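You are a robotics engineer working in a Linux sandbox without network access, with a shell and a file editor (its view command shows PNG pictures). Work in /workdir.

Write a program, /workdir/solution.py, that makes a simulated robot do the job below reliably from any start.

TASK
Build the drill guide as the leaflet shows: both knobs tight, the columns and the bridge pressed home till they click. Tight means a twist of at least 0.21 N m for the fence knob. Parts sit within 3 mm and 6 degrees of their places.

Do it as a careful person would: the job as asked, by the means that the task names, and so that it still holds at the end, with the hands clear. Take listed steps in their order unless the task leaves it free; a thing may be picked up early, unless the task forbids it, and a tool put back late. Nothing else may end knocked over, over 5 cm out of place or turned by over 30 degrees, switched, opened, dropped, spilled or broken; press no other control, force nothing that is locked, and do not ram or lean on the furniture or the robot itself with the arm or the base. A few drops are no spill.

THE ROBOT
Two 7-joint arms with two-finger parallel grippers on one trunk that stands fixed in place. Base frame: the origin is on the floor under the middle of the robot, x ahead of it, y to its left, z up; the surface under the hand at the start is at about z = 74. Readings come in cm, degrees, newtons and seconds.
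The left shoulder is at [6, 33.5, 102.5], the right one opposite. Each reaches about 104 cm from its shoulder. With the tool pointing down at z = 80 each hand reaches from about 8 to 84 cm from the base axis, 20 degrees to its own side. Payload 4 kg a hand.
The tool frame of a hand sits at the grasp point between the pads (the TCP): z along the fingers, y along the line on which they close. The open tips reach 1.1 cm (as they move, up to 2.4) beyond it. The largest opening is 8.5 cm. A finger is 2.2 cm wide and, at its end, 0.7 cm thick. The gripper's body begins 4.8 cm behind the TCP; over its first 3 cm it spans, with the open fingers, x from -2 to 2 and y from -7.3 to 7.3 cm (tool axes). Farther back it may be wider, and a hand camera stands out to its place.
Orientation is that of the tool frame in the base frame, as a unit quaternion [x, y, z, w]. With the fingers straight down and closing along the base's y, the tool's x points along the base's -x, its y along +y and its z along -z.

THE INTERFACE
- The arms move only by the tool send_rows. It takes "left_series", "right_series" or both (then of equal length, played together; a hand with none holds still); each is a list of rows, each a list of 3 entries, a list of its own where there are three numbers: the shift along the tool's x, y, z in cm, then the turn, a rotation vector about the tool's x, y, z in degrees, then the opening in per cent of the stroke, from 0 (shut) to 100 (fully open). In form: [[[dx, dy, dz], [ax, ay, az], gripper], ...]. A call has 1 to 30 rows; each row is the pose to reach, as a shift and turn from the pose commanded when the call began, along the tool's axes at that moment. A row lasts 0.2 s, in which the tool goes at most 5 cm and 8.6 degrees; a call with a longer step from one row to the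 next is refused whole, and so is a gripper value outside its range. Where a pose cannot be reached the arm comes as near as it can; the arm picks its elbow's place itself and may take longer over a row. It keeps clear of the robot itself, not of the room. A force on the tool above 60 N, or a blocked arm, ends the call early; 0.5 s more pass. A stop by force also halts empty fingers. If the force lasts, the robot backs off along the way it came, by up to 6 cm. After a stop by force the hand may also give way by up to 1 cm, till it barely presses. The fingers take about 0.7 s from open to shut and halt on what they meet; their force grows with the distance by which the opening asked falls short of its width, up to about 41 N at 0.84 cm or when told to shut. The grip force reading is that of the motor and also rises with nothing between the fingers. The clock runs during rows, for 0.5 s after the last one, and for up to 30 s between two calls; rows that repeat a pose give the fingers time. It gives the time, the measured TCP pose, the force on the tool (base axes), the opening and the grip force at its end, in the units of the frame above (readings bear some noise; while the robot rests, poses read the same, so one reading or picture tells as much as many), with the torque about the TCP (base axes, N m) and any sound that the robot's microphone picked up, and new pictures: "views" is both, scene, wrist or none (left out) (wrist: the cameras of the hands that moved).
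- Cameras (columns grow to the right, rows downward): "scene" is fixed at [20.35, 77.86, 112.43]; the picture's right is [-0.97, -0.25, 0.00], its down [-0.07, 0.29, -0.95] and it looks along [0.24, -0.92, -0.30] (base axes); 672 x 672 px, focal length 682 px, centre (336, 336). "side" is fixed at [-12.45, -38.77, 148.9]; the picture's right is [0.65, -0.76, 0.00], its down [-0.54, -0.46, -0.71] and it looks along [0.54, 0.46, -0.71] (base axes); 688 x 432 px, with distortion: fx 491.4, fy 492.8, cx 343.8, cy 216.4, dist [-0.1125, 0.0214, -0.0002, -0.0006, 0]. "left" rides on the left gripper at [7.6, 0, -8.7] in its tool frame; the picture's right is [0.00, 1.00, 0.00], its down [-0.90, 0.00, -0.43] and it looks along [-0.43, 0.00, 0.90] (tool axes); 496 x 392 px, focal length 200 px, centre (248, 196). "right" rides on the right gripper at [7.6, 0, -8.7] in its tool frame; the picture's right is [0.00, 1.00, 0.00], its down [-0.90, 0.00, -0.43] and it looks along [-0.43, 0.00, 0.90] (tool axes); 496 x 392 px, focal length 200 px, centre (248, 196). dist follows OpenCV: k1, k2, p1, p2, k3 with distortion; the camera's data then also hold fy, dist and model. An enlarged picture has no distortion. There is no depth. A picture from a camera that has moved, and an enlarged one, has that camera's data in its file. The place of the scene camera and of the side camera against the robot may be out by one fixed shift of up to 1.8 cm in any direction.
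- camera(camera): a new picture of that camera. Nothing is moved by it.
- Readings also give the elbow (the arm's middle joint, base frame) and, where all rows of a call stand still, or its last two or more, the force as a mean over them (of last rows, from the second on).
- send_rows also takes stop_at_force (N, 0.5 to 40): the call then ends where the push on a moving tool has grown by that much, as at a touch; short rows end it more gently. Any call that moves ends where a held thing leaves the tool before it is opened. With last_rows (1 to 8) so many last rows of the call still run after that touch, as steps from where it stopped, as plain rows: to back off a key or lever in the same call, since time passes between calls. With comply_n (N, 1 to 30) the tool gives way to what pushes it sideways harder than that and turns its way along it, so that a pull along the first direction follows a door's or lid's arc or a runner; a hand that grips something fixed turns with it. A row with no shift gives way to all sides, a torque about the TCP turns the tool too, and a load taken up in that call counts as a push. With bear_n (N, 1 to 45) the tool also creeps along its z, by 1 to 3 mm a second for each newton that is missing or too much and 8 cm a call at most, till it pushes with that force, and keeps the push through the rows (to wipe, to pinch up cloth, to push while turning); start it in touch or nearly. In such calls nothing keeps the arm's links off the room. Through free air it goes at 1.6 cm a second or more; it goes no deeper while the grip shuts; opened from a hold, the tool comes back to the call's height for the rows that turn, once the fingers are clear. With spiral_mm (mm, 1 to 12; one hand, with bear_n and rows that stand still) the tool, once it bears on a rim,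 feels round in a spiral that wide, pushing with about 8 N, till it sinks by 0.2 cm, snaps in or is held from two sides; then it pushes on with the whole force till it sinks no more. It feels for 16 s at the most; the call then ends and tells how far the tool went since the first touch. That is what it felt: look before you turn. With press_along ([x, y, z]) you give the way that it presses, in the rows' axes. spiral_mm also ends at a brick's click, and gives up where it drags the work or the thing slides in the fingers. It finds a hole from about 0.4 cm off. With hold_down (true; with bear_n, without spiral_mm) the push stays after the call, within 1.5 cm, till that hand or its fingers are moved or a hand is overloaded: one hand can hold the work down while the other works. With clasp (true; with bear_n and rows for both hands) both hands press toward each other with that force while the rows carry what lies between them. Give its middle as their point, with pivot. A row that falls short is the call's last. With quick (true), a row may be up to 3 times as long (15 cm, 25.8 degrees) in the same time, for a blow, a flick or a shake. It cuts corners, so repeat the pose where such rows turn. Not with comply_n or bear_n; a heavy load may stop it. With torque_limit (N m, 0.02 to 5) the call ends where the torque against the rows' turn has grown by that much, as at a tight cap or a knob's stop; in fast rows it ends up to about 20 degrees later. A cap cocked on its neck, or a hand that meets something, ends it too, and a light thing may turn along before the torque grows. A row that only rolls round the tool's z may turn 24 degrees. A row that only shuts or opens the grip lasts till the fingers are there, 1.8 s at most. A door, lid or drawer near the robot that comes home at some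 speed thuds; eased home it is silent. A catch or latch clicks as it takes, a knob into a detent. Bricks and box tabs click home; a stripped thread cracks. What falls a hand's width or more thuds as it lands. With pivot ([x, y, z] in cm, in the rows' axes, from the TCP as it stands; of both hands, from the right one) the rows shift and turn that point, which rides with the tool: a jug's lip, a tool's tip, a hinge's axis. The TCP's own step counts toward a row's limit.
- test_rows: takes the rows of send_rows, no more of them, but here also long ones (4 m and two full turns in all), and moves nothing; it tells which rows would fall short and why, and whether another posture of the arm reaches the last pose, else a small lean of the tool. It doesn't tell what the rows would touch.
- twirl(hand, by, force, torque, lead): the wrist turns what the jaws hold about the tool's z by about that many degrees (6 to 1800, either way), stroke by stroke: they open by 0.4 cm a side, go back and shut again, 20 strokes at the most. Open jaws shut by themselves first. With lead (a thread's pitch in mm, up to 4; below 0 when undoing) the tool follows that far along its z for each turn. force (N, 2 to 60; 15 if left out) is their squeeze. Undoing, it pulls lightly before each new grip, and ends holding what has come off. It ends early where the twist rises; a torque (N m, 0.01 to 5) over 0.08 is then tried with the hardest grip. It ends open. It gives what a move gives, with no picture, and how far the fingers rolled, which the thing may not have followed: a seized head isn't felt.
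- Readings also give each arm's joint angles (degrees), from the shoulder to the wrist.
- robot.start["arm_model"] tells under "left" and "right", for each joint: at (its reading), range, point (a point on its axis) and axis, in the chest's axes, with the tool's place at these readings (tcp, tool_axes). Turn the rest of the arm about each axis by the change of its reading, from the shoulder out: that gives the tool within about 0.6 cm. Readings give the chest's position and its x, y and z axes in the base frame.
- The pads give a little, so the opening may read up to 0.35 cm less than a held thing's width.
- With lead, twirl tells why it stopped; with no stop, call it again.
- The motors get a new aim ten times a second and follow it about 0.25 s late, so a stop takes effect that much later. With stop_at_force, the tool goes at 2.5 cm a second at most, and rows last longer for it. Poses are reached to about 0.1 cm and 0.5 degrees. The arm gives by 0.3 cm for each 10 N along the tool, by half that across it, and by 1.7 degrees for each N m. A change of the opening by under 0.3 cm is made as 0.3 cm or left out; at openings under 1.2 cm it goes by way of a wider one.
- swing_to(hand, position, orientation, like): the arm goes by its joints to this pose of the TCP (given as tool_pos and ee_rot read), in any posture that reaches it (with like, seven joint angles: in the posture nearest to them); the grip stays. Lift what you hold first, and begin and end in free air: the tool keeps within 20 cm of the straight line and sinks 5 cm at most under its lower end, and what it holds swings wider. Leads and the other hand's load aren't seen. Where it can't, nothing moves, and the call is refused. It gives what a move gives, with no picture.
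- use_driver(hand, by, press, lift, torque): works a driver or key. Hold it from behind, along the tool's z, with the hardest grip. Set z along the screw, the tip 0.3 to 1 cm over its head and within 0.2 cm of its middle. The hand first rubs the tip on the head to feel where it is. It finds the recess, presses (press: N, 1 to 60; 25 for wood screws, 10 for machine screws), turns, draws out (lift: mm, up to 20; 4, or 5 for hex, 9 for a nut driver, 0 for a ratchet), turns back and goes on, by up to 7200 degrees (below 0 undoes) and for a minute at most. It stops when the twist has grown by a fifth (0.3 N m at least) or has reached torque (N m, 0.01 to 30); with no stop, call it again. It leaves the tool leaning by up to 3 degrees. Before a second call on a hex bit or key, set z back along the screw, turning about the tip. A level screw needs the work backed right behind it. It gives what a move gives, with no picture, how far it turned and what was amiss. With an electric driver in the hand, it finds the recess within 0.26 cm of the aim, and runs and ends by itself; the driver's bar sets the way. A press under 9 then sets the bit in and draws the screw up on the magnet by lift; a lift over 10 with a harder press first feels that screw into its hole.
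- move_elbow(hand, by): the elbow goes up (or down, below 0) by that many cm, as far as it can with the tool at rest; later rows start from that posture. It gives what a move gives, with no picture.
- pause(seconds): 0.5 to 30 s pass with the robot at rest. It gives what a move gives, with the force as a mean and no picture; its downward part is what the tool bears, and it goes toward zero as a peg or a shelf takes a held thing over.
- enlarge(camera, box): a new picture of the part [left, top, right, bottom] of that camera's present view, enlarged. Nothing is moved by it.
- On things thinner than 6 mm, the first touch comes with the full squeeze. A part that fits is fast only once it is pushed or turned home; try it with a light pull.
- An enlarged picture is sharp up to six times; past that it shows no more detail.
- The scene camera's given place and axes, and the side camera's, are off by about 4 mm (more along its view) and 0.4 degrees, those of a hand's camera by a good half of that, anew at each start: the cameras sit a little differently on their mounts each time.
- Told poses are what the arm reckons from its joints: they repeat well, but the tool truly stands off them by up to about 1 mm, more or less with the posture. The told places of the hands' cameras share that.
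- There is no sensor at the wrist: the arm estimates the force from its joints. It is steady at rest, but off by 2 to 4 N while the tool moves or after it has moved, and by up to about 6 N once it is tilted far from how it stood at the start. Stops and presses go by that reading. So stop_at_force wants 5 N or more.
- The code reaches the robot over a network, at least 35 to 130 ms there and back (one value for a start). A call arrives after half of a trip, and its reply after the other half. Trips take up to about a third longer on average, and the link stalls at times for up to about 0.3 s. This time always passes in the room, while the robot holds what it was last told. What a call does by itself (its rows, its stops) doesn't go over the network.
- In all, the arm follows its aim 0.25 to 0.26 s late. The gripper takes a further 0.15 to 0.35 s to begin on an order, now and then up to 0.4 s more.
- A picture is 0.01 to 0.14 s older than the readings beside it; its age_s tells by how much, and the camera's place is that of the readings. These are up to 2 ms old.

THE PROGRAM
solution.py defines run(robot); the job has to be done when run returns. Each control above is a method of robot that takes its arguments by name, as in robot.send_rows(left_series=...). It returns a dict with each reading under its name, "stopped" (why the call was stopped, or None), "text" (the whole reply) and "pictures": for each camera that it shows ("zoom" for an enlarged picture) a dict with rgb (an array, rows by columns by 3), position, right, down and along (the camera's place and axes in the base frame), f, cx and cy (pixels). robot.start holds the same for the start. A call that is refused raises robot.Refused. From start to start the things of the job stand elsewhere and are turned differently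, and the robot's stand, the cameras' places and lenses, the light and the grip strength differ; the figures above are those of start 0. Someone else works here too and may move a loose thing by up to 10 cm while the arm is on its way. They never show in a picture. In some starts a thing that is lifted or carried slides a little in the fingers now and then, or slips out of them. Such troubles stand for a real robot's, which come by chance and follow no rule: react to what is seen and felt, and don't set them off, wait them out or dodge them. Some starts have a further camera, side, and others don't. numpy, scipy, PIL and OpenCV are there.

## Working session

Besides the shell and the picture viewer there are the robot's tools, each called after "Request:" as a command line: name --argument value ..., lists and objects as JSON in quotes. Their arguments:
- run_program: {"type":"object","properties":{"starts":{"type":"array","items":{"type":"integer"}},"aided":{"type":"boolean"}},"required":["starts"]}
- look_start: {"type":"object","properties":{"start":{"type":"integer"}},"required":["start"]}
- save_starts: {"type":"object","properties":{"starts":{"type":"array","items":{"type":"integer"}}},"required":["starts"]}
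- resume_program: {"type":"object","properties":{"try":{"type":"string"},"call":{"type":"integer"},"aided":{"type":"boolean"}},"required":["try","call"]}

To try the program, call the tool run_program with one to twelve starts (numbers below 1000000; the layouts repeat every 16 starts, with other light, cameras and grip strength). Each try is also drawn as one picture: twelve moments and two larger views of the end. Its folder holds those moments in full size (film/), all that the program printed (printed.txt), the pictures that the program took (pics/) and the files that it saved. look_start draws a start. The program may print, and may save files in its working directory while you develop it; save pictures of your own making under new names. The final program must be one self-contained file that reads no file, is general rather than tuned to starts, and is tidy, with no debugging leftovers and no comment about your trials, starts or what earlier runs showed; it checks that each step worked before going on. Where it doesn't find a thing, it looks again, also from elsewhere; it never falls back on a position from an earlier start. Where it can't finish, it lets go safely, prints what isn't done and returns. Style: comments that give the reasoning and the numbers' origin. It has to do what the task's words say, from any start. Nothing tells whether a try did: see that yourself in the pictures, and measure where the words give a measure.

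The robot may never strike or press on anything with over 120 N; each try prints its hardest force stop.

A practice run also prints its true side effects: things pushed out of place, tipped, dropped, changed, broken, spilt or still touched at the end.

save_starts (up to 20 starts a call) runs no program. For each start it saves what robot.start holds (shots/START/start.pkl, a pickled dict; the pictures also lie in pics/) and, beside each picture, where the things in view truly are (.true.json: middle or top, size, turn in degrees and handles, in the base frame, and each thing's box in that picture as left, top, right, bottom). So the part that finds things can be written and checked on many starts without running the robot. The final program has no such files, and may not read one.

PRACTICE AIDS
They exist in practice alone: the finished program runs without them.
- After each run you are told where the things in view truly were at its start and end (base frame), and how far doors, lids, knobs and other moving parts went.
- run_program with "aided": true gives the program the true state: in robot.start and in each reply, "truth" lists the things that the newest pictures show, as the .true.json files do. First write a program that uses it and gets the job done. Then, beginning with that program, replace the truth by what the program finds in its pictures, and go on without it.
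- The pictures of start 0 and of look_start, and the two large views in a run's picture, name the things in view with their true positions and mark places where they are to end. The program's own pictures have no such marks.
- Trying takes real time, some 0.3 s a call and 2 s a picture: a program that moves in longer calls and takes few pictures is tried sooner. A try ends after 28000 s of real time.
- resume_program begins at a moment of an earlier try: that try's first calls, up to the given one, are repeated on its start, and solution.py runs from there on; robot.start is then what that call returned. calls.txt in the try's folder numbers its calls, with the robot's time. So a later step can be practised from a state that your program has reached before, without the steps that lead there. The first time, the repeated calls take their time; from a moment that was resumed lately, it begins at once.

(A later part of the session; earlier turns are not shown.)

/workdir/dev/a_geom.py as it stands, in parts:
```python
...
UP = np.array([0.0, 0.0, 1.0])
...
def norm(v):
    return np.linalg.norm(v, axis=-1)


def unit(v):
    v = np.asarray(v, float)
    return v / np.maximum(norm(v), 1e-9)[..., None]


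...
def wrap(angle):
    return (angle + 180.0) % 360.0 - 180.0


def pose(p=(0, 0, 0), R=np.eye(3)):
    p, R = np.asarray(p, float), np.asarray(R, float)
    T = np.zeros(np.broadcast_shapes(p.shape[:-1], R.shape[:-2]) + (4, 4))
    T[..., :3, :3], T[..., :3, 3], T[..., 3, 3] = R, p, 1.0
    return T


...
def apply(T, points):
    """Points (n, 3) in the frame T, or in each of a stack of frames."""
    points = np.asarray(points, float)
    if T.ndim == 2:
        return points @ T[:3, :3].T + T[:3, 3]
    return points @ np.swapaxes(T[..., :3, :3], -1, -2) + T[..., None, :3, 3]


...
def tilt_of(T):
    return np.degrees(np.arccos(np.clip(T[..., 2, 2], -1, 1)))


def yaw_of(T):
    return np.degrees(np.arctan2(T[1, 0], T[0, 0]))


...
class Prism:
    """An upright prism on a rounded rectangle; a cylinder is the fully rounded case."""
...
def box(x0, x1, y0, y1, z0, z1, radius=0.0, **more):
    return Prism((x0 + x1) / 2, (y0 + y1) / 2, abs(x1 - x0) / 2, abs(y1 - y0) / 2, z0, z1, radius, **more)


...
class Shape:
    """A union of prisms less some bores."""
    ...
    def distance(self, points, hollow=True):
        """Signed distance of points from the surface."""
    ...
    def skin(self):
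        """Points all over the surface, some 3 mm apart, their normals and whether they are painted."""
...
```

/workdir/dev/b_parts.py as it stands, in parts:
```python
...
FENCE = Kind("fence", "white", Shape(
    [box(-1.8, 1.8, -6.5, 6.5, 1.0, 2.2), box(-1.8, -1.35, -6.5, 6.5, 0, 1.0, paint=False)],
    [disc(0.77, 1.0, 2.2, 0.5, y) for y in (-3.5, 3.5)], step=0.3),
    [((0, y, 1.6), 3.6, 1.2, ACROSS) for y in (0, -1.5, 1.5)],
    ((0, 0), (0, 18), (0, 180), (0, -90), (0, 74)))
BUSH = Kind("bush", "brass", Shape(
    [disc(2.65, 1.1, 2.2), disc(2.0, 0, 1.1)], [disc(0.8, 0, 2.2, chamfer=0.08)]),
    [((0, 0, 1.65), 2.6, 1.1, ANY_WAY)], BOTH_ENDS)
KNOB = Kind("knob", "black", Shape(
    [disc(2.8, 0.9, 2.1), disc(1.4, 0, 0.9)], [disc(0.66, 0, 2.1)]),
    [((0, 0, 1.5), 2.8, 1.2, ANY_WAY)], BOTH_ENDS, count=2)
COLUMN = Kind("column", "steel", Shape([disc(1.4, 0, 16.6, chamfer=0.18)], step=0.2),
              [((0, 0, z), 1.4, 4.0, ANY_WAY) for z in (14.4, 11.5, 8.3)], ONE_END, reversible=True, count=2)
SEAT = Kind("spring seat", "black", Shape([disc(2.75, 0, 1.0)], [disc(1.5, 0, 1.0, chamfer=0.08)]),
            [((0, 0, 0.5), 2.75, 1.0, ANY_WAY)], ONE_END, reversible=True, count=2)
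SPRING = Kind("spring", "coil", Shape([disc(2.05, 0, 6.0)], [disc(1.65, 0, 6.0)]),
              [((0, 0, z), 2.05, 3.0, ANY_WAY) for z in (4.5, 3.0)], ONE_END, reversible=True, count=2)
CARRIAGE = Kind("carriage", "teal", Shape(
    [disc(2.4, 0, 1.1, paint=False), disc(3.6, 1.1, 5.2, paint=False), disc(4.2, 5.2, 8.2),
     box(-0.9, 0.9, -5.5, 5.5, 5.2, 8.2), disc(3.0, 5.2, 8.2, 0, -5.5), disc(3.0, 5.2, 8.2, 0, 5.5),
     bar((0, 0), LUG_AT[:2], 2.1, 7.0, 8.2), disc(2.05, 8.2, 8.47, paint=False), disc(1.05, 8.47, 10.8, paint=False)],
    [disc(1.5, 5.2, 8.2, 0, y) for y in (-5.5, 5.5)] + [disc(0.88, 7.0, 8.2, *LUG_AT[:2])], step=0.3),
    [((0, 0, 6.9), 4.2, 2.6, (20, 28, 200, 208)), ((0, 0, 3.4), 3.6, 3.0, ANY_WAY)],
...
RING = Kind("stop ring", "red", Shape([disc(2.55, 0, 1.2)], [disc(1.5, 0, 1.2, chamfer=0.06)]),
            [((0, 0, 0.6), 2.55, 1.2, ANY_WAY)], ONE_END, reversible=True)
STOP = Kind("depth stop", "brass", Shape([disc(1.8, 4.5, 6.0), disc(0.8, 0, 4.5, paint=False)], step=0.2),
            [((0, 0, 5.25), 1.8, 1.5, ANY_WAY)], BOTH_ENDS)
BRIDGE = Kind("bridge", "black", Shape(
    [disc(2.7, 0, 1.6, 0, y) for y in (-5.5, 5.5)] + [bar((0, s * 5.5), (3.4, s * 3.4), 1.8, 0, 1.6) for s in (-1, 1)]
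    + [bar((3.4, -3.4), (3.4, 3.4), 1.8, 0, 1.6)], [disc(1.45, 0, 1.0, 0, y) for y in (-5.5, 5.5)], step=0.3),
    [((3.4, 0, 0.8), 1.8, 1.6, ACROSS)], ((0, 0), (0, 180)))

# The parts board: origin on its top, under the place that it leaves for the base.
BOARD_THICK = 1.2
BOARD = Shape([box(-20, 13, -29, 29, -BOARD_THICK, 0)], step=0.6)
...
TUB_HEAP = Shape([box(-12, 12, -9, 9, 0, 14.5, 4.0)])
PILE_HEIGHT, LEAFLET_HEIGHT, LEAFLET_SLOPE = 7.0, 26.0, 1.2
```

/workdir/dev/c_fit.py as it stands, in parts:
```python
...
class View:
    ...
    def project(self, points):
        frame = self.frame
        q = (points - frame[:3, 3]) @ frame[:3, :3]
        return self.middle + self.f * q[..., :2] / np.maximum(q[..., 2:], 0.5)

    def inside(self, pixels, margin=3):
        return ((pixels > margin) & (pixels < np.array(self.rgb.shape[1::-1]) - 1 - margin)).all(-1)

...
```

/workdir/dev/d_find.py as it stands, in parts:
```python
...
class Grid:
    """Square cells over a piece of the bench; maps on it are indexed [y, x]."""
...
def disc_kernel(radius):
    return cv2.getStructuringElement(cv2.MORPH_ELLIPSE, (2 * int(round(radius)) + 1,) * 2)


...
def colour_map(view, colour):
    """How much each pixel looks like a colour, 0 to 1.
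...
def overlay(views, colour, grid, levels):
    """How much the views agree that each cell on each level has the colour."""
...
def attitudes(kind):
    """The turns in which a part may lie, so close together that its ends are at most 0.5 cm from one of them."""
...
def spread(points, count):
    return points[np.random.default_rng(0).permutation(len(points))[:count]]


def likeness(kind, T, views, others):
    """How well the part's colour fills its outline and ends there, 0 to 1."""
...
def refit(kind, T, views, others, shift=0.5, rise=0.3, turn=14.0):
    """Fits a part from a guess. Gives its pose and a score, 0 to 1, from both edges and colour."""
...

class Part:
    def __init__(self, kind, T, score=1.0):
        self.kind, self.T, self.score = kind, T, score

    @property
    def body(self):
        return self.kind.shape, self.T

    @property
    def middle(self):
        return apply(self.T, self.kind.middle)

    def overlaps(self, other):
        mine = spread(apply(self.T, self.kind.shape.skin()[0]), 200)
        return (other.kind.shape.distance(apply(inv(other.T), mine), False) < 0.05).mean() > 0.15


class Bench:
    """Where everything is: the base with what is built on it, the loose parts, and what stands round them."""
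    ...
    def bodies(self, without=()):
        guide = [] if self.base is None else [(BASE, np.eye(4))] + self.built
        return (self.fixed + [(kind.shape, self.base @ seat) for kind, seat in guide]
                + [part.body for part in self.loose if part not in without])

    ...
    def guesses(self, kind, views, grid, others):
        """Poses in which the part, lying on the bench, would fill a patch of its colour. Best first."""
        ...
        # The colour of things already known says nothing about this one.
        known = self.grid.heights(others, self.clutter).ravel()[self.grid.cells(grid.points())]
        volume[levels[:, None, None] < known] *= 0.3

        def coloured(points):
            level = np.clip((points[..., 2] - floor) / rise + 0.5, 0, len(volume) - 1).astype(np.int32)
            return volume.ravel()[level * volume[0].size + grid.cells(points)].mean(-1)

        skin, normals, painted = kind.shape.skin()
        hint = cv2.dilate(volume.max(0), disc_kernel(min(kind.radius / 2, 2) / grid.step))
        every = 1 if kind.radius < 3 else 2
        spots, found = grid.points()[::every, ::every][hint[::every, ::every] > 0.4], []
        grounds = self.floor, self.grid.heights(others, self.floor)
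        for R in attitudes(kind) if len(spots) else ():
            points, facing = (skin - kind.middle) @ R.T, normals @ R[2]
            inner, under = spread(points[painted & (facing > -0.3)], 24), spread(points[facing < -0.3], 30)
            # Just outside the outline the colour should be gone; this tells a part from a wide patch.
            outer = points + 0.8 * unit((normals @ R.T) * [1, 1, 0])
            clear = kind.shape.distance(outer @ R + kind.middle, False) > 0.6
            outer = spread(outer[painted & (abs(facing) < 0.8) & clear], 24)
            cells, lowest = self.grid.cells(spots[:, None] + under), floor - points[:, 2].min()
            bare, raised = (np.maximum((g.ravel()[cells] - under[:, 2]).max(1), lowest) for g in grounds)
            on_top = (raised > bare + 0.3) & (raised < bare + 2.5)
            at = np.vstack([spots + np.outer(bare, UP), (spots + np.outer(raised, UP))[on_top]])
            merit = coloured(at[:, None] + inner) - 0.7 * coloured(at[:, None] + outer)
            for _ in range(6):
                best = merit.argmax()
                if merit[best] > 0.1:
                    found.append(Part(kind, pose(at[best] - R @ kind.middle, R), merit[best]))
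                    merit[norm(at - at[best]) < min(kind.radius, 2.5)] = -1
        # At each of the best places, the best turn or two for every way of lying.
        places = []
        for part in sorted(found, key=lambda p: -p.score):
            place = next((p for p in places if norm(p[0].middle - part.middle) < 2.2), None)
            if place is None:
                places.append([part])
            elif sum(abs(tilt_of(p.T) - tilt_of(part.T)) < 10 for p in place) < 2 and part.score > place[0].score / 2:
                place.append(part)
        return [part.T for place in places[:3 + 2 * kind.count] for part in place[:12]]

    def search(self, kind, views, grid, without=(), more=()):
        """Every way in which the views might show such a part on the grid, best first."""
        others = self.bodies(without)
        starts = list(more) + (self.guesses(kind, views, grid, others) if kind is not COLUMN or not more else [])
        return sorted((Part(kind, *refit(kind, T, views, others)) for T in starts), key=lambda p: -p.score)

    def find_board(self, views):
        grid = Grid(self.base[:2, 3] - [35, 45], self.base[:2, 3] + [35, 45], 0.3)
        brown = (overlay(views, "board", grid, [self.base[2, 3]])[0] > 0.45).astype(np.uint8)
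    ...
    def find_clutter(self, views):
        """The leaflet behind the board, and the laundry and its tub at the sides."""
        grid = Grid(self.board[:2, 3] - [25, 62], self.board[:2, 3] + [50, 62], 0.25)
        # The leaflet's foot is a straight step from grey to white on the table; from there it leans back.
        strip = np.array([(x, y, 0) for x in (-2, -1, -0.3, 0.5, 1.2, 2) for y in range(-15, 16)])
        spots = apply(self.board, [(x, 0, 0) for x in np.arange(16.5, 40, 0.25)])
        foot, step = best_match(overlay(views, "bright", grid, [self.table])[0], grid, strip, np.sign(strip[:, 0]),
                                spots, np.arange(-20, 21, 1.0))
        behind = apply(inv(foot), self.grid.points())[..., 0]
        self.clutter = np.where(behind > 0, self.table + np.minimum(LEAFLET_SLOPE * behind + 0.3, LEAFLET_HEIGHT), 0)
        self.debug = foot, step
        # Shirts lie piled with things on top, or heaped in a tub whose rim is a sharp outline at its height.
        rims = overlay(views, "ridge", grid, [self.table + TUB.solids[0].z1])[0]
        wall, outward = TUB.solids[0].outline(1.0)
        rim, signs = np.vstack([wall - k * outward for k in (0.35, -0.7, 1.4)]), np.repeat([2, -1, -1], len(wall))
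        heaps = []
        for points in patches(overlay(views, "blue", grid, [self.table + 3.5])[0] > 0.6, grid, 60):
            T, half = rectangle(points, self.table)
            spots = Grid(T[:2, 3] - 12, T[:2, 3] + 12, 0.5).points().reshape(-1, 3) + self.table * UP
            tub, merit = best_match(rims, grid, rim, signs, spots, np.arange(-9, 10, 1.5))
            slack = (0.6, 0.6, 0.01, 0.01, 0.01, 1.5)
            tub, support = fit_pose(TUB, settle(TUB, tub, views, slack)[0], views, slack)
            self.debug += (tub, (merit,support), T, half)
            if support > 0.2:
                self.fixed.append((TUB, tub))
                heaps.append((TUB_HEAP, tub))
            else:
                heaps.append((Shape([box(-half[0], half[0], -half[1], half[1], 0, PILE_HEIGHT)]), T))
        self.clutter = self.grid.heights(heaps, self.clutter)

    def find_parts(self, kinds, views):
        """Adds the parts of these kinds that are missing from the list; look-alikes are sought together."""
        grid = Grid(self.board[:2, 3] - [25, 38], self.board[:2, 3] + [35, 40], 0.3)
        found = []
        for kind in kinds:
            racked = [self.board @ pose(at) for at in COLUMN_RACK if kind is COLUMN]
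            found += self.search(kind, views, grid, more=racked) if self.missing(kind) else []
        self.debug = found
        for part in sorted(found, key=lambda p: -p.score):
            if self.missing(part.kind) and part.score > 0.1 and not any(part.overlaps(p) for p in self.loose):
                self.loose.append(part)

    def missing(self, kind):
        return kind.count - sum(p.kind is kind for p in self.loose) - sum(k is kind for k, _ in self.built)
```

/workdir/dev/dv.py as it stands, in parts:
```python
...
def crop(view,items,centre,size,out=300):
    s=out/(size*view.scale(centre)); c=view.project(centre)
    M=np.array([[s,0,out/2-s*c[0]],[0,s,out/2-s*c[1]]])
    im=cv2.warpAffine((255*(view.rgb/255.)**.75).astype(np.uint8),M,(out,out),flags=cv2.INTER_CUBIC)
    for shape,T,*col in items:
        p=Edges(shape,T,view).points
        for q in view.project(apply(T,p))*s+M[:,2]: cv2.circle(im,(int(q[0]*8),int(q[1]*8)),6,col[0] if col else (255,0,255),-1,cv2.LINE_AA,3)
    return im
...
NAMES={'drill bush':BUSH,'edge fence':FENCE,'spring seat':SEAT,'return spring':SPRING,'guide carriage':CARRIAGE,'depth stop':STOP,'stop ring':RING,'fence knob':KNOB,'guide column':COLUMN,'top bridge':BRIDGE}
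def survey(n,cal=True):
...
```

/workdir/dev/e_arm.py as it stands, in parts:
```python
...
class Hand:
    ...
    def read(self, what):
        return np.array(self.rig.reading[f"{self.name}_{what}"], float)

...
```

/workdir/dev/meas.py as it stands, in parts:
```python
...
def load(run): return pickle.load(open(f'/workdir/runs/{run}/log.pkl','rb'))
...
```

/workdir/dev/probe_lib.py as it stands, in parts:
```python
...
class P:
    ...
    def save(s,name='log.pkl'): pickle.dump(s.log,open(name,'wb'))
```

```bash
cd /workdir/dev; python - <<'EOF'
s=open('d_find.py').read()
s=s.replace("Grid(T[:2, 3] - 12, T[:2, 3] + 12, 0.5)","Grid(T[:2, 3] - 6, T[:2, 3] + 6, 0.3)").replace("if support > 0.2:","if support > 0.3:")
s=s.replace("tub, merit = best_match","tub, _ = best_match").replace("            self.debug += (tub, (merit,support), T, half)\n","").replace("        self.debug = foot, step\n","").replace("foot, step = best_match","foot, _ = best_match")
s=s.replace('''                heaps.append((Shape([box(-half[0], half[0], -half[1], half[1], 0, PILE_HEIGHT)]), T))
''','''                heaps.append((Shape([Prism(0, 0, *(half - inset), 0, top) for inset, top in PILE_STEPS]), T))
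''')
open('d_find.py','w').write(s)
s=open('b_parts.py').read()
s=s.replace("PILE_HEIGHT, LEAFLET_HEIGHT, LEAFLET_SLOPE = 7.0, 26.0, 1.2","PILE_STEPS = ((0.5, 4.2), (3.0, 7.5))  # (inset, height): the folded shirts, and what lies on them\nLEAFLET_HEIGHT, LEAFLET_SLOPE = 26.0, 1.2")
s=s.replace('''
# The parts board''','''# Large parts are sought first, so that they can't be taken for small ones; look-alikes go together.
FAMILIES = [COLUMN], [CARRIAGE], [BRIDGE], [FENCE], [SPRING], [RING], [STOP, BUSH], [KNOB, SEAT]

# The parts board''')
open('b_parts.py','w').write(s)
EOF
cat >> dv.py <<'EOF'
def truth_err(kind,T,truth):
    best=None
    for t in truth:
        if NAMES.get(t['name']) is kind:
            pts=kind.shape.skin()[0]; c=apply(T,(pts.min(0)+pts.max(0))/2)
            e=c-np.array(t['centre'])
            if best is None or norm(e)<norm(best[0]): best=(e,t)
    if best is None: return False,'no truth'
    e,t=best; a,b=tilt_of(T),t['tilt']
    if kind.reversible: a,b=min(a,180-a),min(b,180-b)
    ok=norm(e)<.6 and abs(a-b)<15 and (kind.round or abs(wrap(yaw_of(T)-t['yaw']-90))<10 or b>40)
    return ok,('OK ' if ok else '-- ')+'%s tilt %3.0f/%3d'%(e,a,b)+('' if kind.round else ' yaw %4.0f/%4.0f'%(yaw_of(T),wrap(t['yaw']+90)))
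def bench_of(n):
    d,V,T=survey(n); views=V['survey']+V['start']
    b=Bench(74.); b.base=T; b.find_board(views); b.find_clutter(views)
    return d,V,b
EOF
cat > t10.py <<'EOF'
from dv import *
for n in map(int,sys.argv[1:]):
    d,V,b=bench_of(n); t0=time.time(); out=[]
    for fam in FAMILIES:
        t1=time.time(); k=len(b.loose); b.find_parts(fam,V['survey'])
        rest=[p for p in sorted(b.debug,key=lambda p:-p.score) if not any(p.overlaps(q) for q in b.loose)]
        for p in b.loose[k:]:
            ok,txt=truth_err(p.kind,p.T,d['truth']); out.append('%s %.2f'%(p.kind.name[-4:],p.score))
            if not ok:
                good=[q for q in b.debug if norm(q.middle-p.middle)<2 and truth_err(q.kind,q.T,d['truth'])[0]]
                print('   ',p.kind.name,'%.2f'%p.score,p.middle-d['B'],txt,'right one:',max([round(q.score,2) for q in good]+[0]))
        out.append('(%.2f)'%(rest[0].score if rest else 0))
    print(n,'%.0fs'%(time.time()-t0),*out,[k.name for f in FAMILIES for k in f if b.missing(k)],flush=True)
    pickle.dump([(p.kind.name,p.T,p.score) for p in b.loose],open(f'cache/parts{n}.pkl','wb'))
EOF
export OMP_NUM_THREADS=1; (python t10.py 16 17 18 19 20 21 22 23 > /tmp/a.txt 2>&1 &  python t10.py 24 25 26 27 28 30 31 > /tmp/b.txt 2>&1; wait); cat /tmp/a.txt /tmp/b.txt
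```

```text
    spring seat 0.28 [ -9.53 -14.35   1.55] -- [  0.47 -30.15   1.05] tilt  48/  0 right one: 0
    knob 0.14 [ -5.7  -24.6    2.59] -- [  4.12 -10.02   1.68] tilt 114/  0 right one: 0
16 45s lumn 0.45 lumn 0.45 (0.00) iage 0.45 (0.24) idge 0.49 (0.15) ence 0.48 (0.21) ring 0.50 ring 0.49 (0.25) ring 0.56 (0.12) bush 0.57 stop 0.53 (0.19) knob 0.72 seat 0.55 seat 0.28 knob 0.14 (0.23) []
    carriage 0.43 [ 12.8  -22.53   6.92] -- [ 1.75 -0.12  0.01] tilt   1/  0 yaw  176/  -4 right one: 0
    fence 0.41 [-15.04   0.4    1.56] -- [-0.07  0.33 -0.28] tilt   3/  0 yaw  180/   0 right one: 0
    spring seat 0.32 [-25.51 -31.02  -0.03] -- [ -8.91 -60.62  -0.13] tilt  90/ 46 right one: 0
17 49s lumn 0.51 lumn 0.50 (0.00) iage 0.43 (0.24) idge 0.61 (0.15) ence 0.41 (0.21) ring 0.54 ring 0.48 (0.19) ring 0.64 (0.15) bush 0.51 stop 0.50 (0.26) knob 0.59 knob 0.50 seat 0.50 seat 0.32 (0.21) []
    fence 0.42 [-14.96   0.02   1.85] -- [-0.01 -0.06  0.01] tilt   0/  0 yaw  180/   0 right one: 0
    spring seat 0.30 [-11.58 -10.5    1.37] -- [-25.58 -18.2    1.37] tilt  50/ 32 right one: 0
    knob 0.11 [11.73 30.47  0.2 ] -- [23.27 41.08 -0.9 ] tilt  66/  0 right one: 0
18 47s lumn 0.47 lumn 0.46 (0.00) iage 0.50 (0.13) idge 0.56 (0.18) ence 0.42 (0.18) ring 0.50 ring 0.44 (0.15) ring 0.65 (0.31) stop 0.63 bush 0.58 (0.30) knob 0.54 seat 0.46 seat 0.30 knob 0.11 (0.19) []
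    carriage 0.26 [ 25.55 -13.98   2.21] -- [-0.65 -0.1   0.53] tilt  76/ 75 yaw -172/-168 right one: 0
    fence 0.41 [-14.85  -0.49   1.98] -- [ 0.12 -0.53  0.13] tilt   4/  0 yaw  178/   0 right one: 0
    spring 0.25 [ 1.03 18.52  5.24] -- [0.03 0.02 2.24] tilt   1/  0 right one: 0
    knob 0.22 [ -0.67 -23.21   2.83] -- [16.95 -4.74  1.86] tilt  97/  0 right one: 0
19 49s lumn 0.45 lumn 0.44 (0.00) iage 0.26 (0.11) idge 0.61 (0.14) ence 0.41 (0.32) ring 0.36 ring 0.25 (0.17) ring 0.63 (0.11) stop 0.53 bush 0.37 (0.24) knob 0.58 seat 0.48 seat 0.43 knob 0.22 (0.29) []
    fence 0.19 [24.06 11.84  1.35] -- [41.84 11.19  0.6 ] tilt  68/ 18 yaw    1/-179 right one: 0
20 45s lumn 0.46 lumn 0.46 (0.00) iage 0.48 (0.13) idge 0.53 (0.15) ence 0.19 (0.18) ring 0.52 ring 0.45 (0.14) ring 0.53 (0.11) bush 0.55 stop 0.42 (0.17) knob 0.57 knob 0.55 seat 0.53 seat 0.45 (0.19) []
    fence 0.38 [-14.79   0.04   1.74] -- [ 0.06 -0.04  0.98] tilt 179/  0 yaw   -0/   0 right one: 0
    bush 0.47 [ 7.16 31.78 -0.08] -- [ 0.27  0.46 -0.25] tilt  50/ 90 right one: 0.45
21 42s lumn 0.48 lumn 0.46 (0.00) iage 0.52 (0.15) idge 0.60 (0.17) ence 0.38 (0.20) ring 0.47 ring 0.42 (0.14) ring 0.64 (0.13) stop 0.50 bush 0.47 (0.25) seat 0.61 knob 0.54 knob 0.52 (0.16) ['spring seat']
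22 40s lumn 0.39 lumn 0.34 (0.00) iage 0.43 (0.13) idge 0.41 (0.17) ence 0.39 (0.18) ring 0.41 ring 0.37 (0.22) ring 0.41 (0.11) stop 0.43 bush 0.39 (0.15) seat 0.53 knob 0.50 seat 0.49 knob 0.48 (0.18) []
    bush 0.33 [10.27 30.74  0.39] -- [0.07 0.14 0.45] tilt 119/ 73 right one: 0.26
    spring seat 0.20 [-25.41 -30.79   0.08] -- [-34.81 -35.49  -0.42] tilt  90/  0 right one: 0
23 42s lumn 0.37 lumn 0.36 (0.00) iage 0.54 (0.13) idge 0.58 (0.09) ence 0.50 (0.20) ring 0.42 ring 0.39 (0.14) ring 0.58 (0.14) stop 0.53 bush 0.33 (0.17) knob 0.57 knob 0.54 seat 0.51 seat 0.20 (0.16) []
    fence 0.39 [-14.53   0.53   2.88] -- [0.44 0.51 1.04] tilt   7/  0 yaw  178/   0 right one: 0
    spring seat 0.25 [-25.17 -30.69  -0.07] -- [-28.07 -44.09  -0.57] tilt  90/  0 right one: 0
24 52s lumn 0.47 lumn 0.46 (0.00) iage 0.47 (0.14) idge 0.55 (0.13) ence 0.39 (0.28) ring 0.53 ring 0.52 (0.16) ring 0.59 (0.12) bush 0.48 stop 0.43 (0.16) knob 0.53 knob 0.53 seat 0.43 seat 0.25 (0.19) []
    carriage 0.31 [ 10.81 -19.78   6.99] -- [0.19 1.84 0.07] tilt   0/  0 yaw  -95/  85 right one: 0
    fence 0.40 [-14.52  -0.07   2.97] -- [ 0.46 -0.16  1.14] tilt   3/  0 yaw -179/   0 right one: 0
    spring seat 0.28 [-25.4  -31.38   0.16] -- [-14.5  -50.58  -0.34] tilt  90/  0 right one: 0
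    spring seat 0.10 [-8.99 30.43  0.48] -- [-1.69  1.53 -0.02] tilt  72/  0 right one: 0
25 50s lumn 0.45 lumn 0.42 (0.00) iage 0.31 (0.22) idge 0.45 (0.17) ence 0.40 (0.40) ring 0.44 ring 0.44 (0.19) ring 0.59 (0.11) bush 0.47 stop 0.45 (0.31) knob 0.39 knob 0.34 seat 0.28 seat 0.10 (0.27) []
    knob 0.17 [-24.14  -5.87   0.08] -- [-4.64  3.63 -0.79] tilt 122/  0 right one: 0
26 45s lumn 0.41 lumn 0.37 (0.00) iage 0.53 (0.11) idge 0.50 (0.12) ence 0.49 (0.16) ring 0.35 ring 0.26 (0.12) ring 0.54 (0.28) stop 0.52 bush 0.44 (0.23) knob 0.53 seat 0.49 seat 0.43 knob 0.17 (0.14) []
    spring 0.33 [23.45 38.15 -0.3 ] -- [23.55 15.45 -3.3 ] tilt  86/  0 right one: 0
27 50s lumn 0.46 lumn 0.44 (0.00) iage 0.48 (0.21) idge 0.50 (0.12) ence 0.47 (0.17) ring 0.47 ring 0.33 (0.30) ring 0.60 (0.09) bush 0.57 stop 0.41 (0.20) knob 0.55 seat 0.54 seat 0.53 knob 0.47 (0.27) []
    spring seat 0.24 [-25.44 -30.97   0.26] -- [-21.94 -51.57  -0.24] tilt  90/  0 right one: 0
28 49s lumn 0.45 lumn 0.44 (0.00) iage 0.34 (0.19) idge 0.39 (0.14) ence 0.46 (0.18) ring 0.45 ring 0.42 (0.15) ring 0.61 (0.07) stop 0.44 bush 0.36 (0.09) seat 0.57 knob 0.53 knob 0.38 seat 0.24 (0.19) []
    fence 0.37 [-14.52   0.58   2.95] -- [0.46 0.55 1.11] tilt   7/  0 yaw  177/   0 right one: 0
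    spring seat 0.32 [-13.9  -10.25   1.51] -- [ -2.3  -20.05   1.01] tilt  54/  0 right one: 0
    knob 0.30 [-24.48 -30.56   0.25] -- [-10.71  -8.76  -0.69] tilt 104/  0 right one: 0
30 39s lumn 0.49 lumn 0.49 (0.00) iage 0.48 (0.13) idge 0.57 (0.14) ence 0.37 (0.36) ring 0.50 ring 0.43 (0.22) ring 0.65 (0.10) bush 0.53 stop 0.40 (0.11) seat 0.56 knob 0.52 seat 0.32 knob 0.30 (0.21) []
    carriage 0.27 [23.06 -6.63  2.34] -- [-0.78  0.17  0.67] tilt  77/ 75 yaw  165/ 175 right one: 0
    fence 0.44 [-16.35   0.74   1.83] -- [-0.93  0.66  0.36] tilt  66/  0 yaw -168/   0 right one: 0
31 37s lumn 0.48 lumn 0.46 (0.00) iage 0.27 (0.14) idge 0.56 (0.10) ence 0.44 (0.15) ring 0.52 ring 0.44 (0.24) ring 0.58 (0.36) stop 0.59 bush 0.51 (0.30) knob 0.60 seat 0.57 knob 0.54 seat 0.50 (0.20) []
```

```bash
cd /workdir/dev; cat > t11.py <<'EOF'
from dv import *
ims=[]
for n,xy in [(16,(-9.7,-14.4)),(17,(-16.6,29.6)),(18,(14,7.7)),(24,(14.3,10.1)),(25,(-10.9,19.2)),(26,(-19.5,-9.5)),(28,(-3.5,20.6)),(30,(-11.6,9.8))]:
    d,V,b=bench_of(n); B=d['B']
    t=min((t for t in d['truth'] if t['name'] in('spring seat','fence knob')),key=lambda t:norm((np.array(t['centre'])-B)[:2]-xy))
    c=np.array(t['centre']); k=NAMES[t['name']]
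    vs=[v for v in V['survey'] if v.inside(v.project(c),10)]
    P=pose(c-[0,0,k.height/2]); P2,s=refit(k,P,vs,b.bodies())
    print(n,t['name'],c-B,t['tilt'],len(vs),'refit %.2f'%s,'like %.2f'%likeness(k,P,vs,b.bodies()))
    row=[]
    for v in (vs*4)[:4]:
        row.append(crop(v,[],c,7,200))
        import copy; w=copy.copy(v); w.rgb=np.dstack([255*colour_map(v,'black')]*3); row.append(crop(w,[],c,7,200))
    ims+=row
save('../m1.png',ims,8)
EOF
python t11.py
```

```text
16 fence knob [ -9.7 -14.4   1. ] 0 7 refit 0.47 like 0.69
17 spring seat [-16.6  29.6   0.1] 46 2 refit 0.21 like 0.40
18 spring seat [14.   7.7  0. ] 32 5 refit 0.28 like 0.47
24 spring seat [14.3 10.1  0.1] 90 6 refit 0.23 like 0.53
25 spring seat [-10.9  19.2   0.5] 0 5 refit 0.58 like 0.83
26 fence knob [-19.7  -9.5   1. ] 0 3 refit 0.44 like 0.58
28 spring seat [-3.5 20.6  0.5] 0 7 refit 0.58 like 0.89
30 spring seat [-11.6   9.8   0.5] 0 7 refit 0.56 like 0.85
```

View /workdir/m1.png

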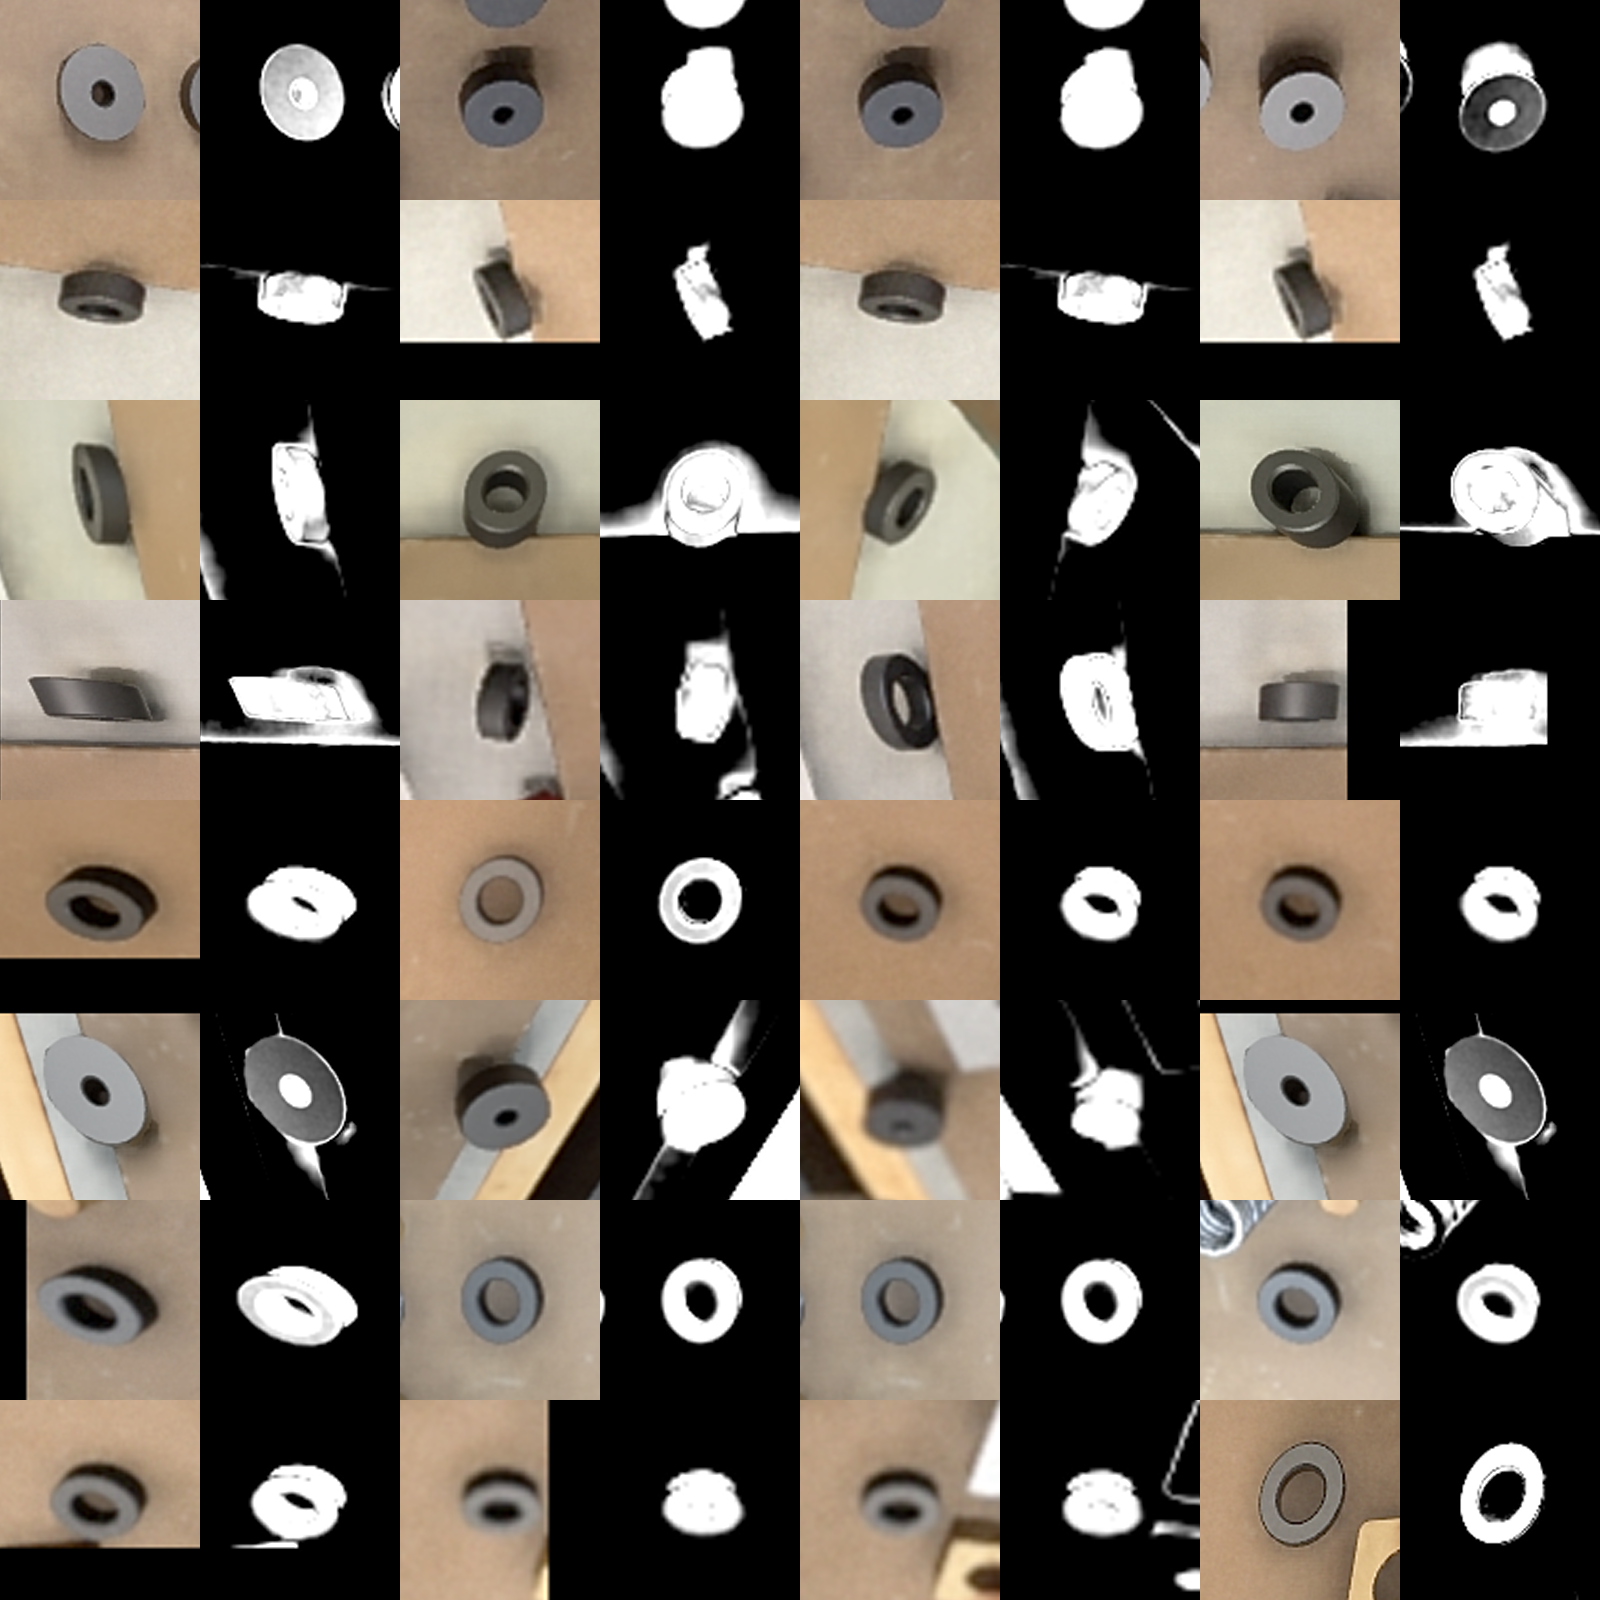

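```bash
cd /workdir/dev; python - <<'EOF'
s=open('d_find.py').read()
a=s.index("        skin, normals, painted = kind.shape.skin()\n        hint"); b=s.index("    def search(")
s=s[:a]+'''        skin, normals, painted = kind.shape.skin()
        hint = cv2.dilate(volume.max(0), disc_kernel(min(kind.radius / 2, 2) / grid.step))
        every = 1 if kind.radius < 3 else 2
        spots = grid.points()[::every, ::every][hint[::every, ::every] > 0.4]
        spots = spots[self.clutter.ravel()[self.grid.cells(spots)] < floor + 3]
        if not len(spots):
            return []
        grounds, turns = (self.floor, self.grid.heights(others, self.floor)), np.array(attitudes(kind))
        merits, heights = np.zeros((2, len(turns), 2, len(spots)), np.float32)
        for R, merit, height in zip(turns, merits, heights):
            points, facing = (skin - kind.middle) @ R.T, normals @ R[2]
            inner, under = spread(points[painted & (facing > -0.3)], 24), spread(points[facing < -0.3], 30)
            # Just outside the outline the colour should be gone; this tells a part from a wide patch.
            outer = points + 0.8 * unit((normals @ R.T) * [1, 1, 0])
            clear = kind.shape.distance(outer @ R + kind.middle, False) > 0.6
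            outer = spread(outer[painted & (abs(facing) < 0.8) & clear], 24)
            # It lies on the bare floor (or in its holder), or else on top of something low.
            cells = self.grid.cells(spots[:, None] + under)
            height[:] = [(ground.ravel()[cells] - under[:, 2]).max(1) for ground in grounds]
            height[:] = np.maximum(height, floor - points[:, 2].min())
            for k, used in enumerate([slice(None), abs(height[1] - height[0] - 1.4) < 1.1]):
                at = (spots + np.outer(height[k], UP))[used, None]
                merit[k, used] = coloured(at + inner) - 0.7 * coloured(at + outer) - 0.05 * k
        # At each of the best places: for every way of lying the best turn, and the best that faces the other way.
        poses, best = [], merits.max((0, 1))
        tilts, heading = np.round(tilt_of(turns) / 5), turns[:, :2, 2 if kind.round else 0]
        for _ in range(2 + 4 * kind.count):
            if best.max() < 0.1:
                break
            here = np.flatnonzero(norm(spots - spots[best.argmax()]) < 1 + 0.6 * min(kind.radius, 2.5))
            place, least = merits[..., here], 0.5 * best.max()
            for tilt in np.unique(tilts):
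                left = tilts == tilt
                while left.any() and place[left].max() > least:
                    turn, k, spot = np.unravel_index((place * left[:, None, None]).argmax(), place.shape)
                    at = spots[here[spot]] + heights[turn, k, here[spot]] * UP
                    poses.append(pose(at - turns[turn] @ kind.middle, turns[turn]))
                    left &= heading @ heading[turn] < -0.01
            best[norm(spots - spots[best.argmax()]) < min(kind.radius, 2.5) + 0.6] = 0
        return poses

'''+s[b:]
s=s.replace("Grid(self.board[:2, 3] - [25, 38], self.board[:2, 3] + [35, 40], 0.3)","Grid(self.board[:2, 3] - [22.5, 36], self.board[:2, 3] + [33, 40], 0.3)")
open('d_find.py','w').write(s)
EOF
export OMP_NUM_THREADS=1; (python t10.py 16 17 18 19 20 21 22 23 > /tmp/a.txt 2>&1 &  python t10.py 24 25 26 27 28 30 31 > /tmp/b.txt 2>&1; wait); cat /tmp/a.txt /tmp/b.txt
```

```text
Still running in the background as job /tmp/bash_jobs.1000/351e137789b1 (pid 2790).
```

```bash
cat /tmp/a.txt /tmp/b.txt
```

```text
16 83s lumn 0.45 lumn 0.45 (0.00) iage 0.45 (0.19) idge 0.50 (0.15) ence 0.48 (0.22) ring 0.52 ring 0.50 (0.24) ring 0.57 (0.26) bush 0.56 stop 0.54 (0.18) knob 0.73 seat 0.55 seat 0.46 knob 0.45 (0.17) []
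    carriage 0.43 [ 12.8  -22.54   6.92] -- [ 1.75 -0.12  0.01] tilt   1/  0 yaw  176/  -4 right one: 0
17 84s lumn 0.51 lumn 0.50 (0.00) iage 0.43 (0.26) idge 0.61 (0.22) ence 0.45 (0.20) ring 0.55 ring 0.52 (0.17) ring 0.65 (0.00) stop 0.50 bush 0.50 (0.21) knob 0.60 seat 0.56 knob 0.50 seat 0.50 (0.16) []
    spring seat 0.16 [-3.81 31.3   0.64] -- [-9.11  4.7   0.14] tilt  57/  0 right one: 0
18 87s lumn 0.47 lumn 0.46 (0.00) iage 0.49 (0.24) idge 0.56 (0.16) ence 0.44 (0.27) ring 0.49 ring 0.44 (0.18) ring 0.65 (0.00) stop 0.63 bush 0.58 (0.21) knob 0.55 knob 0.55 seat 0.45 seat 0.16 (0.18) []
    carriage 0.38 [ 26.07 -13.46   1.98] -- [-0.38  0.19  1.49] tilt  74/ 75 yaw  -24/-168 right one: 0
    knob 0.16 [ -0.2  -23.42   2.95] -- [17.25 -5.07  1.73] tilt  18/  0 right one: 0
19 84s lumn 0.45 lumn 0.44 (0.00) iage 0.38 (0.21) idge 0.61 (0.13) ence 0.48 (0.23) ring 0.44 ring 0.40 (0.19) ring 0.64 (0.00) stop 0.52 bush 0.39 (0.25) knob 0.55 seat 0.47 seat 0.43 knob 0.16 (0.15) []
    fence 0.21 [24.01 12.65  1.36] -- [41.79 12.01  0.6 ] tilt  68/ 18 yaw    2/-179 right one: 0
    spring seat 0.21 [-19.08 -16.41   0.15] -- [-15.58 -31.41  -0.35] tilt  14/  0 right one: 0.58
20 91s lumn 0.46 lumn 0.46 (0.00) iage 0.43 (0.21) idge 0.53 (0.15) ence 0.21 (0.18) ring 0.52 ring 0.44 (0.21) ring 0.53 (0.00) bush 0.56 stop 0.44 (0.16) knob 0.58 knob 0.55 seat 0.53 seat 0.21 (0.16) []
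    carriage 0.41 [  7.87 -20.25   7.29] -- [ 1.89  0.01 -0.03] tilt   1/  0 yaw -180/   0 right one: 0
    bush 0.48 [ 7.16 31.78 -0.06] -- [ 0.27  0.47 -0.24] tilt  49/ 90 right one: 0.39
21 79s lumn 0.48 lumn 0.46 (0.00) iage 0.41 (0.24) idge 0.60 (0.17) ence 0.51 (0.20) ring 0.47 ring 0.42 (0.20) ring 0.64 (0.00) stop 0.50 bush 0.48 (0.29) seat 0.62 knob 0.54 seat 0.53 knob 0.52 (0.17) []
22 83s lumn 0.39 lumn 0.34 (0.00) iage 0.43 (0.24) idge 0.40 (0.21) ence 0.39 (0.17) ring 0.41 ring 0.38 (0.18) ring 0.42 (0.00) stop 0.45 bush 0.33 (0.19) seat 0.52 knob 0.52 knob 0.50 seat 0.48 (0.20) []
    spring seat 0.15 [-7.92 31.33  0.78] -- [5.08 2.83 0.28] tilt  57/  0 right one: 0
23 78s lumn 0.37 lumn 0.36 (0.00) iage 0.54 (0.21) idge 0.58 (0.15) ence 0.50 (0.29) ring 0.42 ring 0.39 (0.17) ring 0.60 (0.00) stop 0.57 bush 0.39 (0.17) knob 0.56 knob 0.55 seat 0.50 seat 0.15 (0.15) []
24 91s lumn 0.47 lumn 0.46 (0.00) iage 0.45 (0.23) idge 0.56 (0.14) ence 0.51 (0.25) ring 0.54 ring 0.53 (0.19) ring 0.60 (0.00) bush 0.48 stop 0.43 (0.24) seat 0.55 knob 0.52 knob 0.52 seat 0.43 (0.16) []
25 88s lumn 0.45 lumn 0.42 (0.00) iage 0.39 (0.24) idge 0.45 (0.18) ence 0.47 (0.25) ring 0.44 ring 0.44 (0.20) ring 0.60 (0.00) bush 0.47 stop 0.46 (0.29) seat 0.58 knob 0.41 knob 0.30 seat 0.29 (0.15) []
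    fence 0.46 [-14.85   0.02   1.85] -- [ 0.09 -0.06  0.01] tilt   1/  0 yaw -180/   0 right one: 0.38
26 90s lumn 0.41 lumn 0.37 (0.00) iage 0.53 (0.15) idge 0.51 (0.16) ence 0.46 (0.29) ring 0.34 ring 0.30 (0.13) ring 0.53 (0.00) stop 0.53 bush 0.43 (0.24) knob 0.54 seat 0.49 seat 0.44 knob 0.43 (0.24) []
27 88s lumn 0.46 lumn 0.44 (0.00) iage 0.48 (0.17) idge 0.50 (0.15) ence 0.47 (0.20) ring 0.46 ring 0.46 (0.22) ring 0.60 (0.00) bush 0.58 stop 0.41 (0.19) knob 0.55 seat 0.54 seat 0.54 knob 0.47 (0.29) []
    knob 0.41 [-17.52 -17.18   1.42] -- [-0.07 -0.17  0.2 ] tilt  25/  0 right one: 0.36
28 87s lumn 0.45 lumn 0.44 (0.00) iage 0.31 (0.23) idge 0.40 (0.15) ence 0.55 (0.20) ring 0.45 ring 0.43 (0.18) ring 0.61 (0.00) stop 0.44 bush 0.39 (0.09) seat 0.57 knob 0.54 seat 0.53 knob 0.41 (0.16) []
    spring seat 0.26 [-20.6  -36.18   0.24] -- [ -9.   -45.98  -0.26] tilt  90/  0 right one: 0
30 87s lumn 0.49 lumn 0.49 (0.00) iage 0.49 (0.23) idge 0.56 (0.16) ence 0.45 (0.27) ring 0.48 ring 0.46 (0.23) ring 0.66 (0.00) bush 0.53 stop 0.40 (0.12) knob 0.58 seat 0.56 knob 0.52 seat 0.26 (0.18) []
    carriage 0.34 [23.67 -6.26  2.09] -- [-0.47  0.33  1.59] tilt  74/ 75 yaw  -37/ 175 right one: 0
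    bridge 0.50 [ -2.39 -21.43   0.84] -- [ 0.04 -0.02  0.08] tilt 179/  0 yaw -129/-129 right one: 0.45
31 72s lumn 0.48 lumn 0.46 (0.00) iage 0.34 (0.25) idge 0.50 (0.13) ence 0.49 (0.21) ring 0.51 ring 0.44 (0.31) ring 0.58 (0.30) stop 0.58 bush 0.51 (0.31) knob 0.60 seat 0.57 knob 0.54 seat 0.51 (0.20) []
```

```bash
cd /workdir/dev; cat > t12.py <<'EOF'
from dv import *
import d_dbg
EOF
python - <<'EOF'
s=open('/workdir/dev/d_find.py').read()
s=s.replace("            place, least = merits[..., here], 0.5 * best.max()\n","            place, least = merits[..., here], 0.5 * best.max()\n            DBG.append((best.max(), spots[best.argmax()]))\n")
s=s.replace("class Part:","DBG=[]\nclass Part:")
open('/workdir/dev/d_find.py','w').write(s)
EOF
cat > t12.py <<'EOF'
from dv import *
KN={k.name:k for k in NAMES.values()}
ims=[]
for n,name in [(18,'spring seat'),(19,'knob'),(23,'spring seat'),(30,'spring seat'),(20,'fence')]:
    d,V,b=bench_of(n); B=d['B']; kind=KN[name]
    b.loose=[Part(KN[k],T,s) for k,T,s in pickle.load(open(f'cache/parts{n}.pkl','rb')) if k not in('knob','spring seat',name)]
    grid=Grid(b.board[:2, 3] - [22.5, 36], b.board[:2, 3] + [33, 40], 0.3)
    DBG.clear(); t0=time.time(); G=b.guesses(kind,V['survey'],grid,b.bodies())
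    print(n,name,len(G),'%.1fs'%(time.time()-t0),[np.array(t['centre'])-B for t in d['truth'] if NAMES.get(t['name']) is kind])
    print('   ',*['%.2f%s'%(m,(p-B)[:2]) for m,p in DBG])
    vol=overlay(V['survey'],kind.colour,grid,[74.6,75.8,77])
    ims.append((vol.transpose(2,1,0)*255).astype(np.uint8)[::-1,::-1])
save('../m1.png',[cv2.resize(i,None,fx=2,fy=2) for i in ims],3)
EOF
python t12.py
```

```text
18 spring seat 80 0.8s [array([ 5.3, 26.6,  0.5]), array([14. ,  7.7,  0. ])]
    0.76[-10.53 -20.19] 0.71[14.07  7.41] 0.68[-11.43 -10.59] 0.58[ 5.37 31.41] 0.58[-7.83 31.41] 0.57[-0.93 31.41] 0.57[15.27 31.41] 0.57[10.17 31.11] 0.57[-3.03 31.41] 0.57[ 2.97 31.41]
19 knob 163 1.8s [array([-15. ,  -9.7,   1. ]), array([-17.4, -18.4,   1. ])]
    0.79[-17.4  -18.64] 0.73[  3.3  -24.64] 0.68[  0.6  -24.64] 0.67[14.1  30.86] 0.66[ -1.5  -16.54] 0.66[-13.5  -30.04] 0.66[ -0.9  -20.74] 0.65[ -0.3  -14.44] 0.65[ 20.4  -12.34] 0.64[ 5.7  30.26]
23 spring seat 80 0.8s [array([9.4, 4.7, 0.5]), array([-13. ,  28.5,   0.5])]
    0.74[  3.86 -13.15] 0.73[-10.84 -16.45] 0.64[-12.94  28.55] 0.62[20.66 36.35] 0.59[13.76 31.25] 0.58[-3.64 31.55] 0.57[ -2.74 -25.15] 0.57[ 1.76 31.55] 0.57[ 5.36 31.55] 0.57[-7.84 31.55]
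30 spring seat 80 1.0s [array([-11.6,   9.8,   0.5]), array([9.7, 2. , 0.5])]
    0.76[-14.16 -22.16] 0.67[-14.16 -10.16] 0.66[20.34 36.04] 0.63[-11.76   9.94] 0.62[-20.46 -35.06] 0.59[-12.96 -30.26] 0.59[-8.46 31.24] 0.58[ 5.64 30.94] 0.57[ -3.06 -24.26] 0.56[-1.56 31.24]
20 fence 55 1.3s [array([-18.3,   0.7,   0.6])]
    0.60[24.99 11.37] 0.55[23.79 14.37] 0.55[24.99  1.17] 0.54[24.99  5.37] 0.48[26.19 -8.43] 0.47[25.59 -4.83]
```

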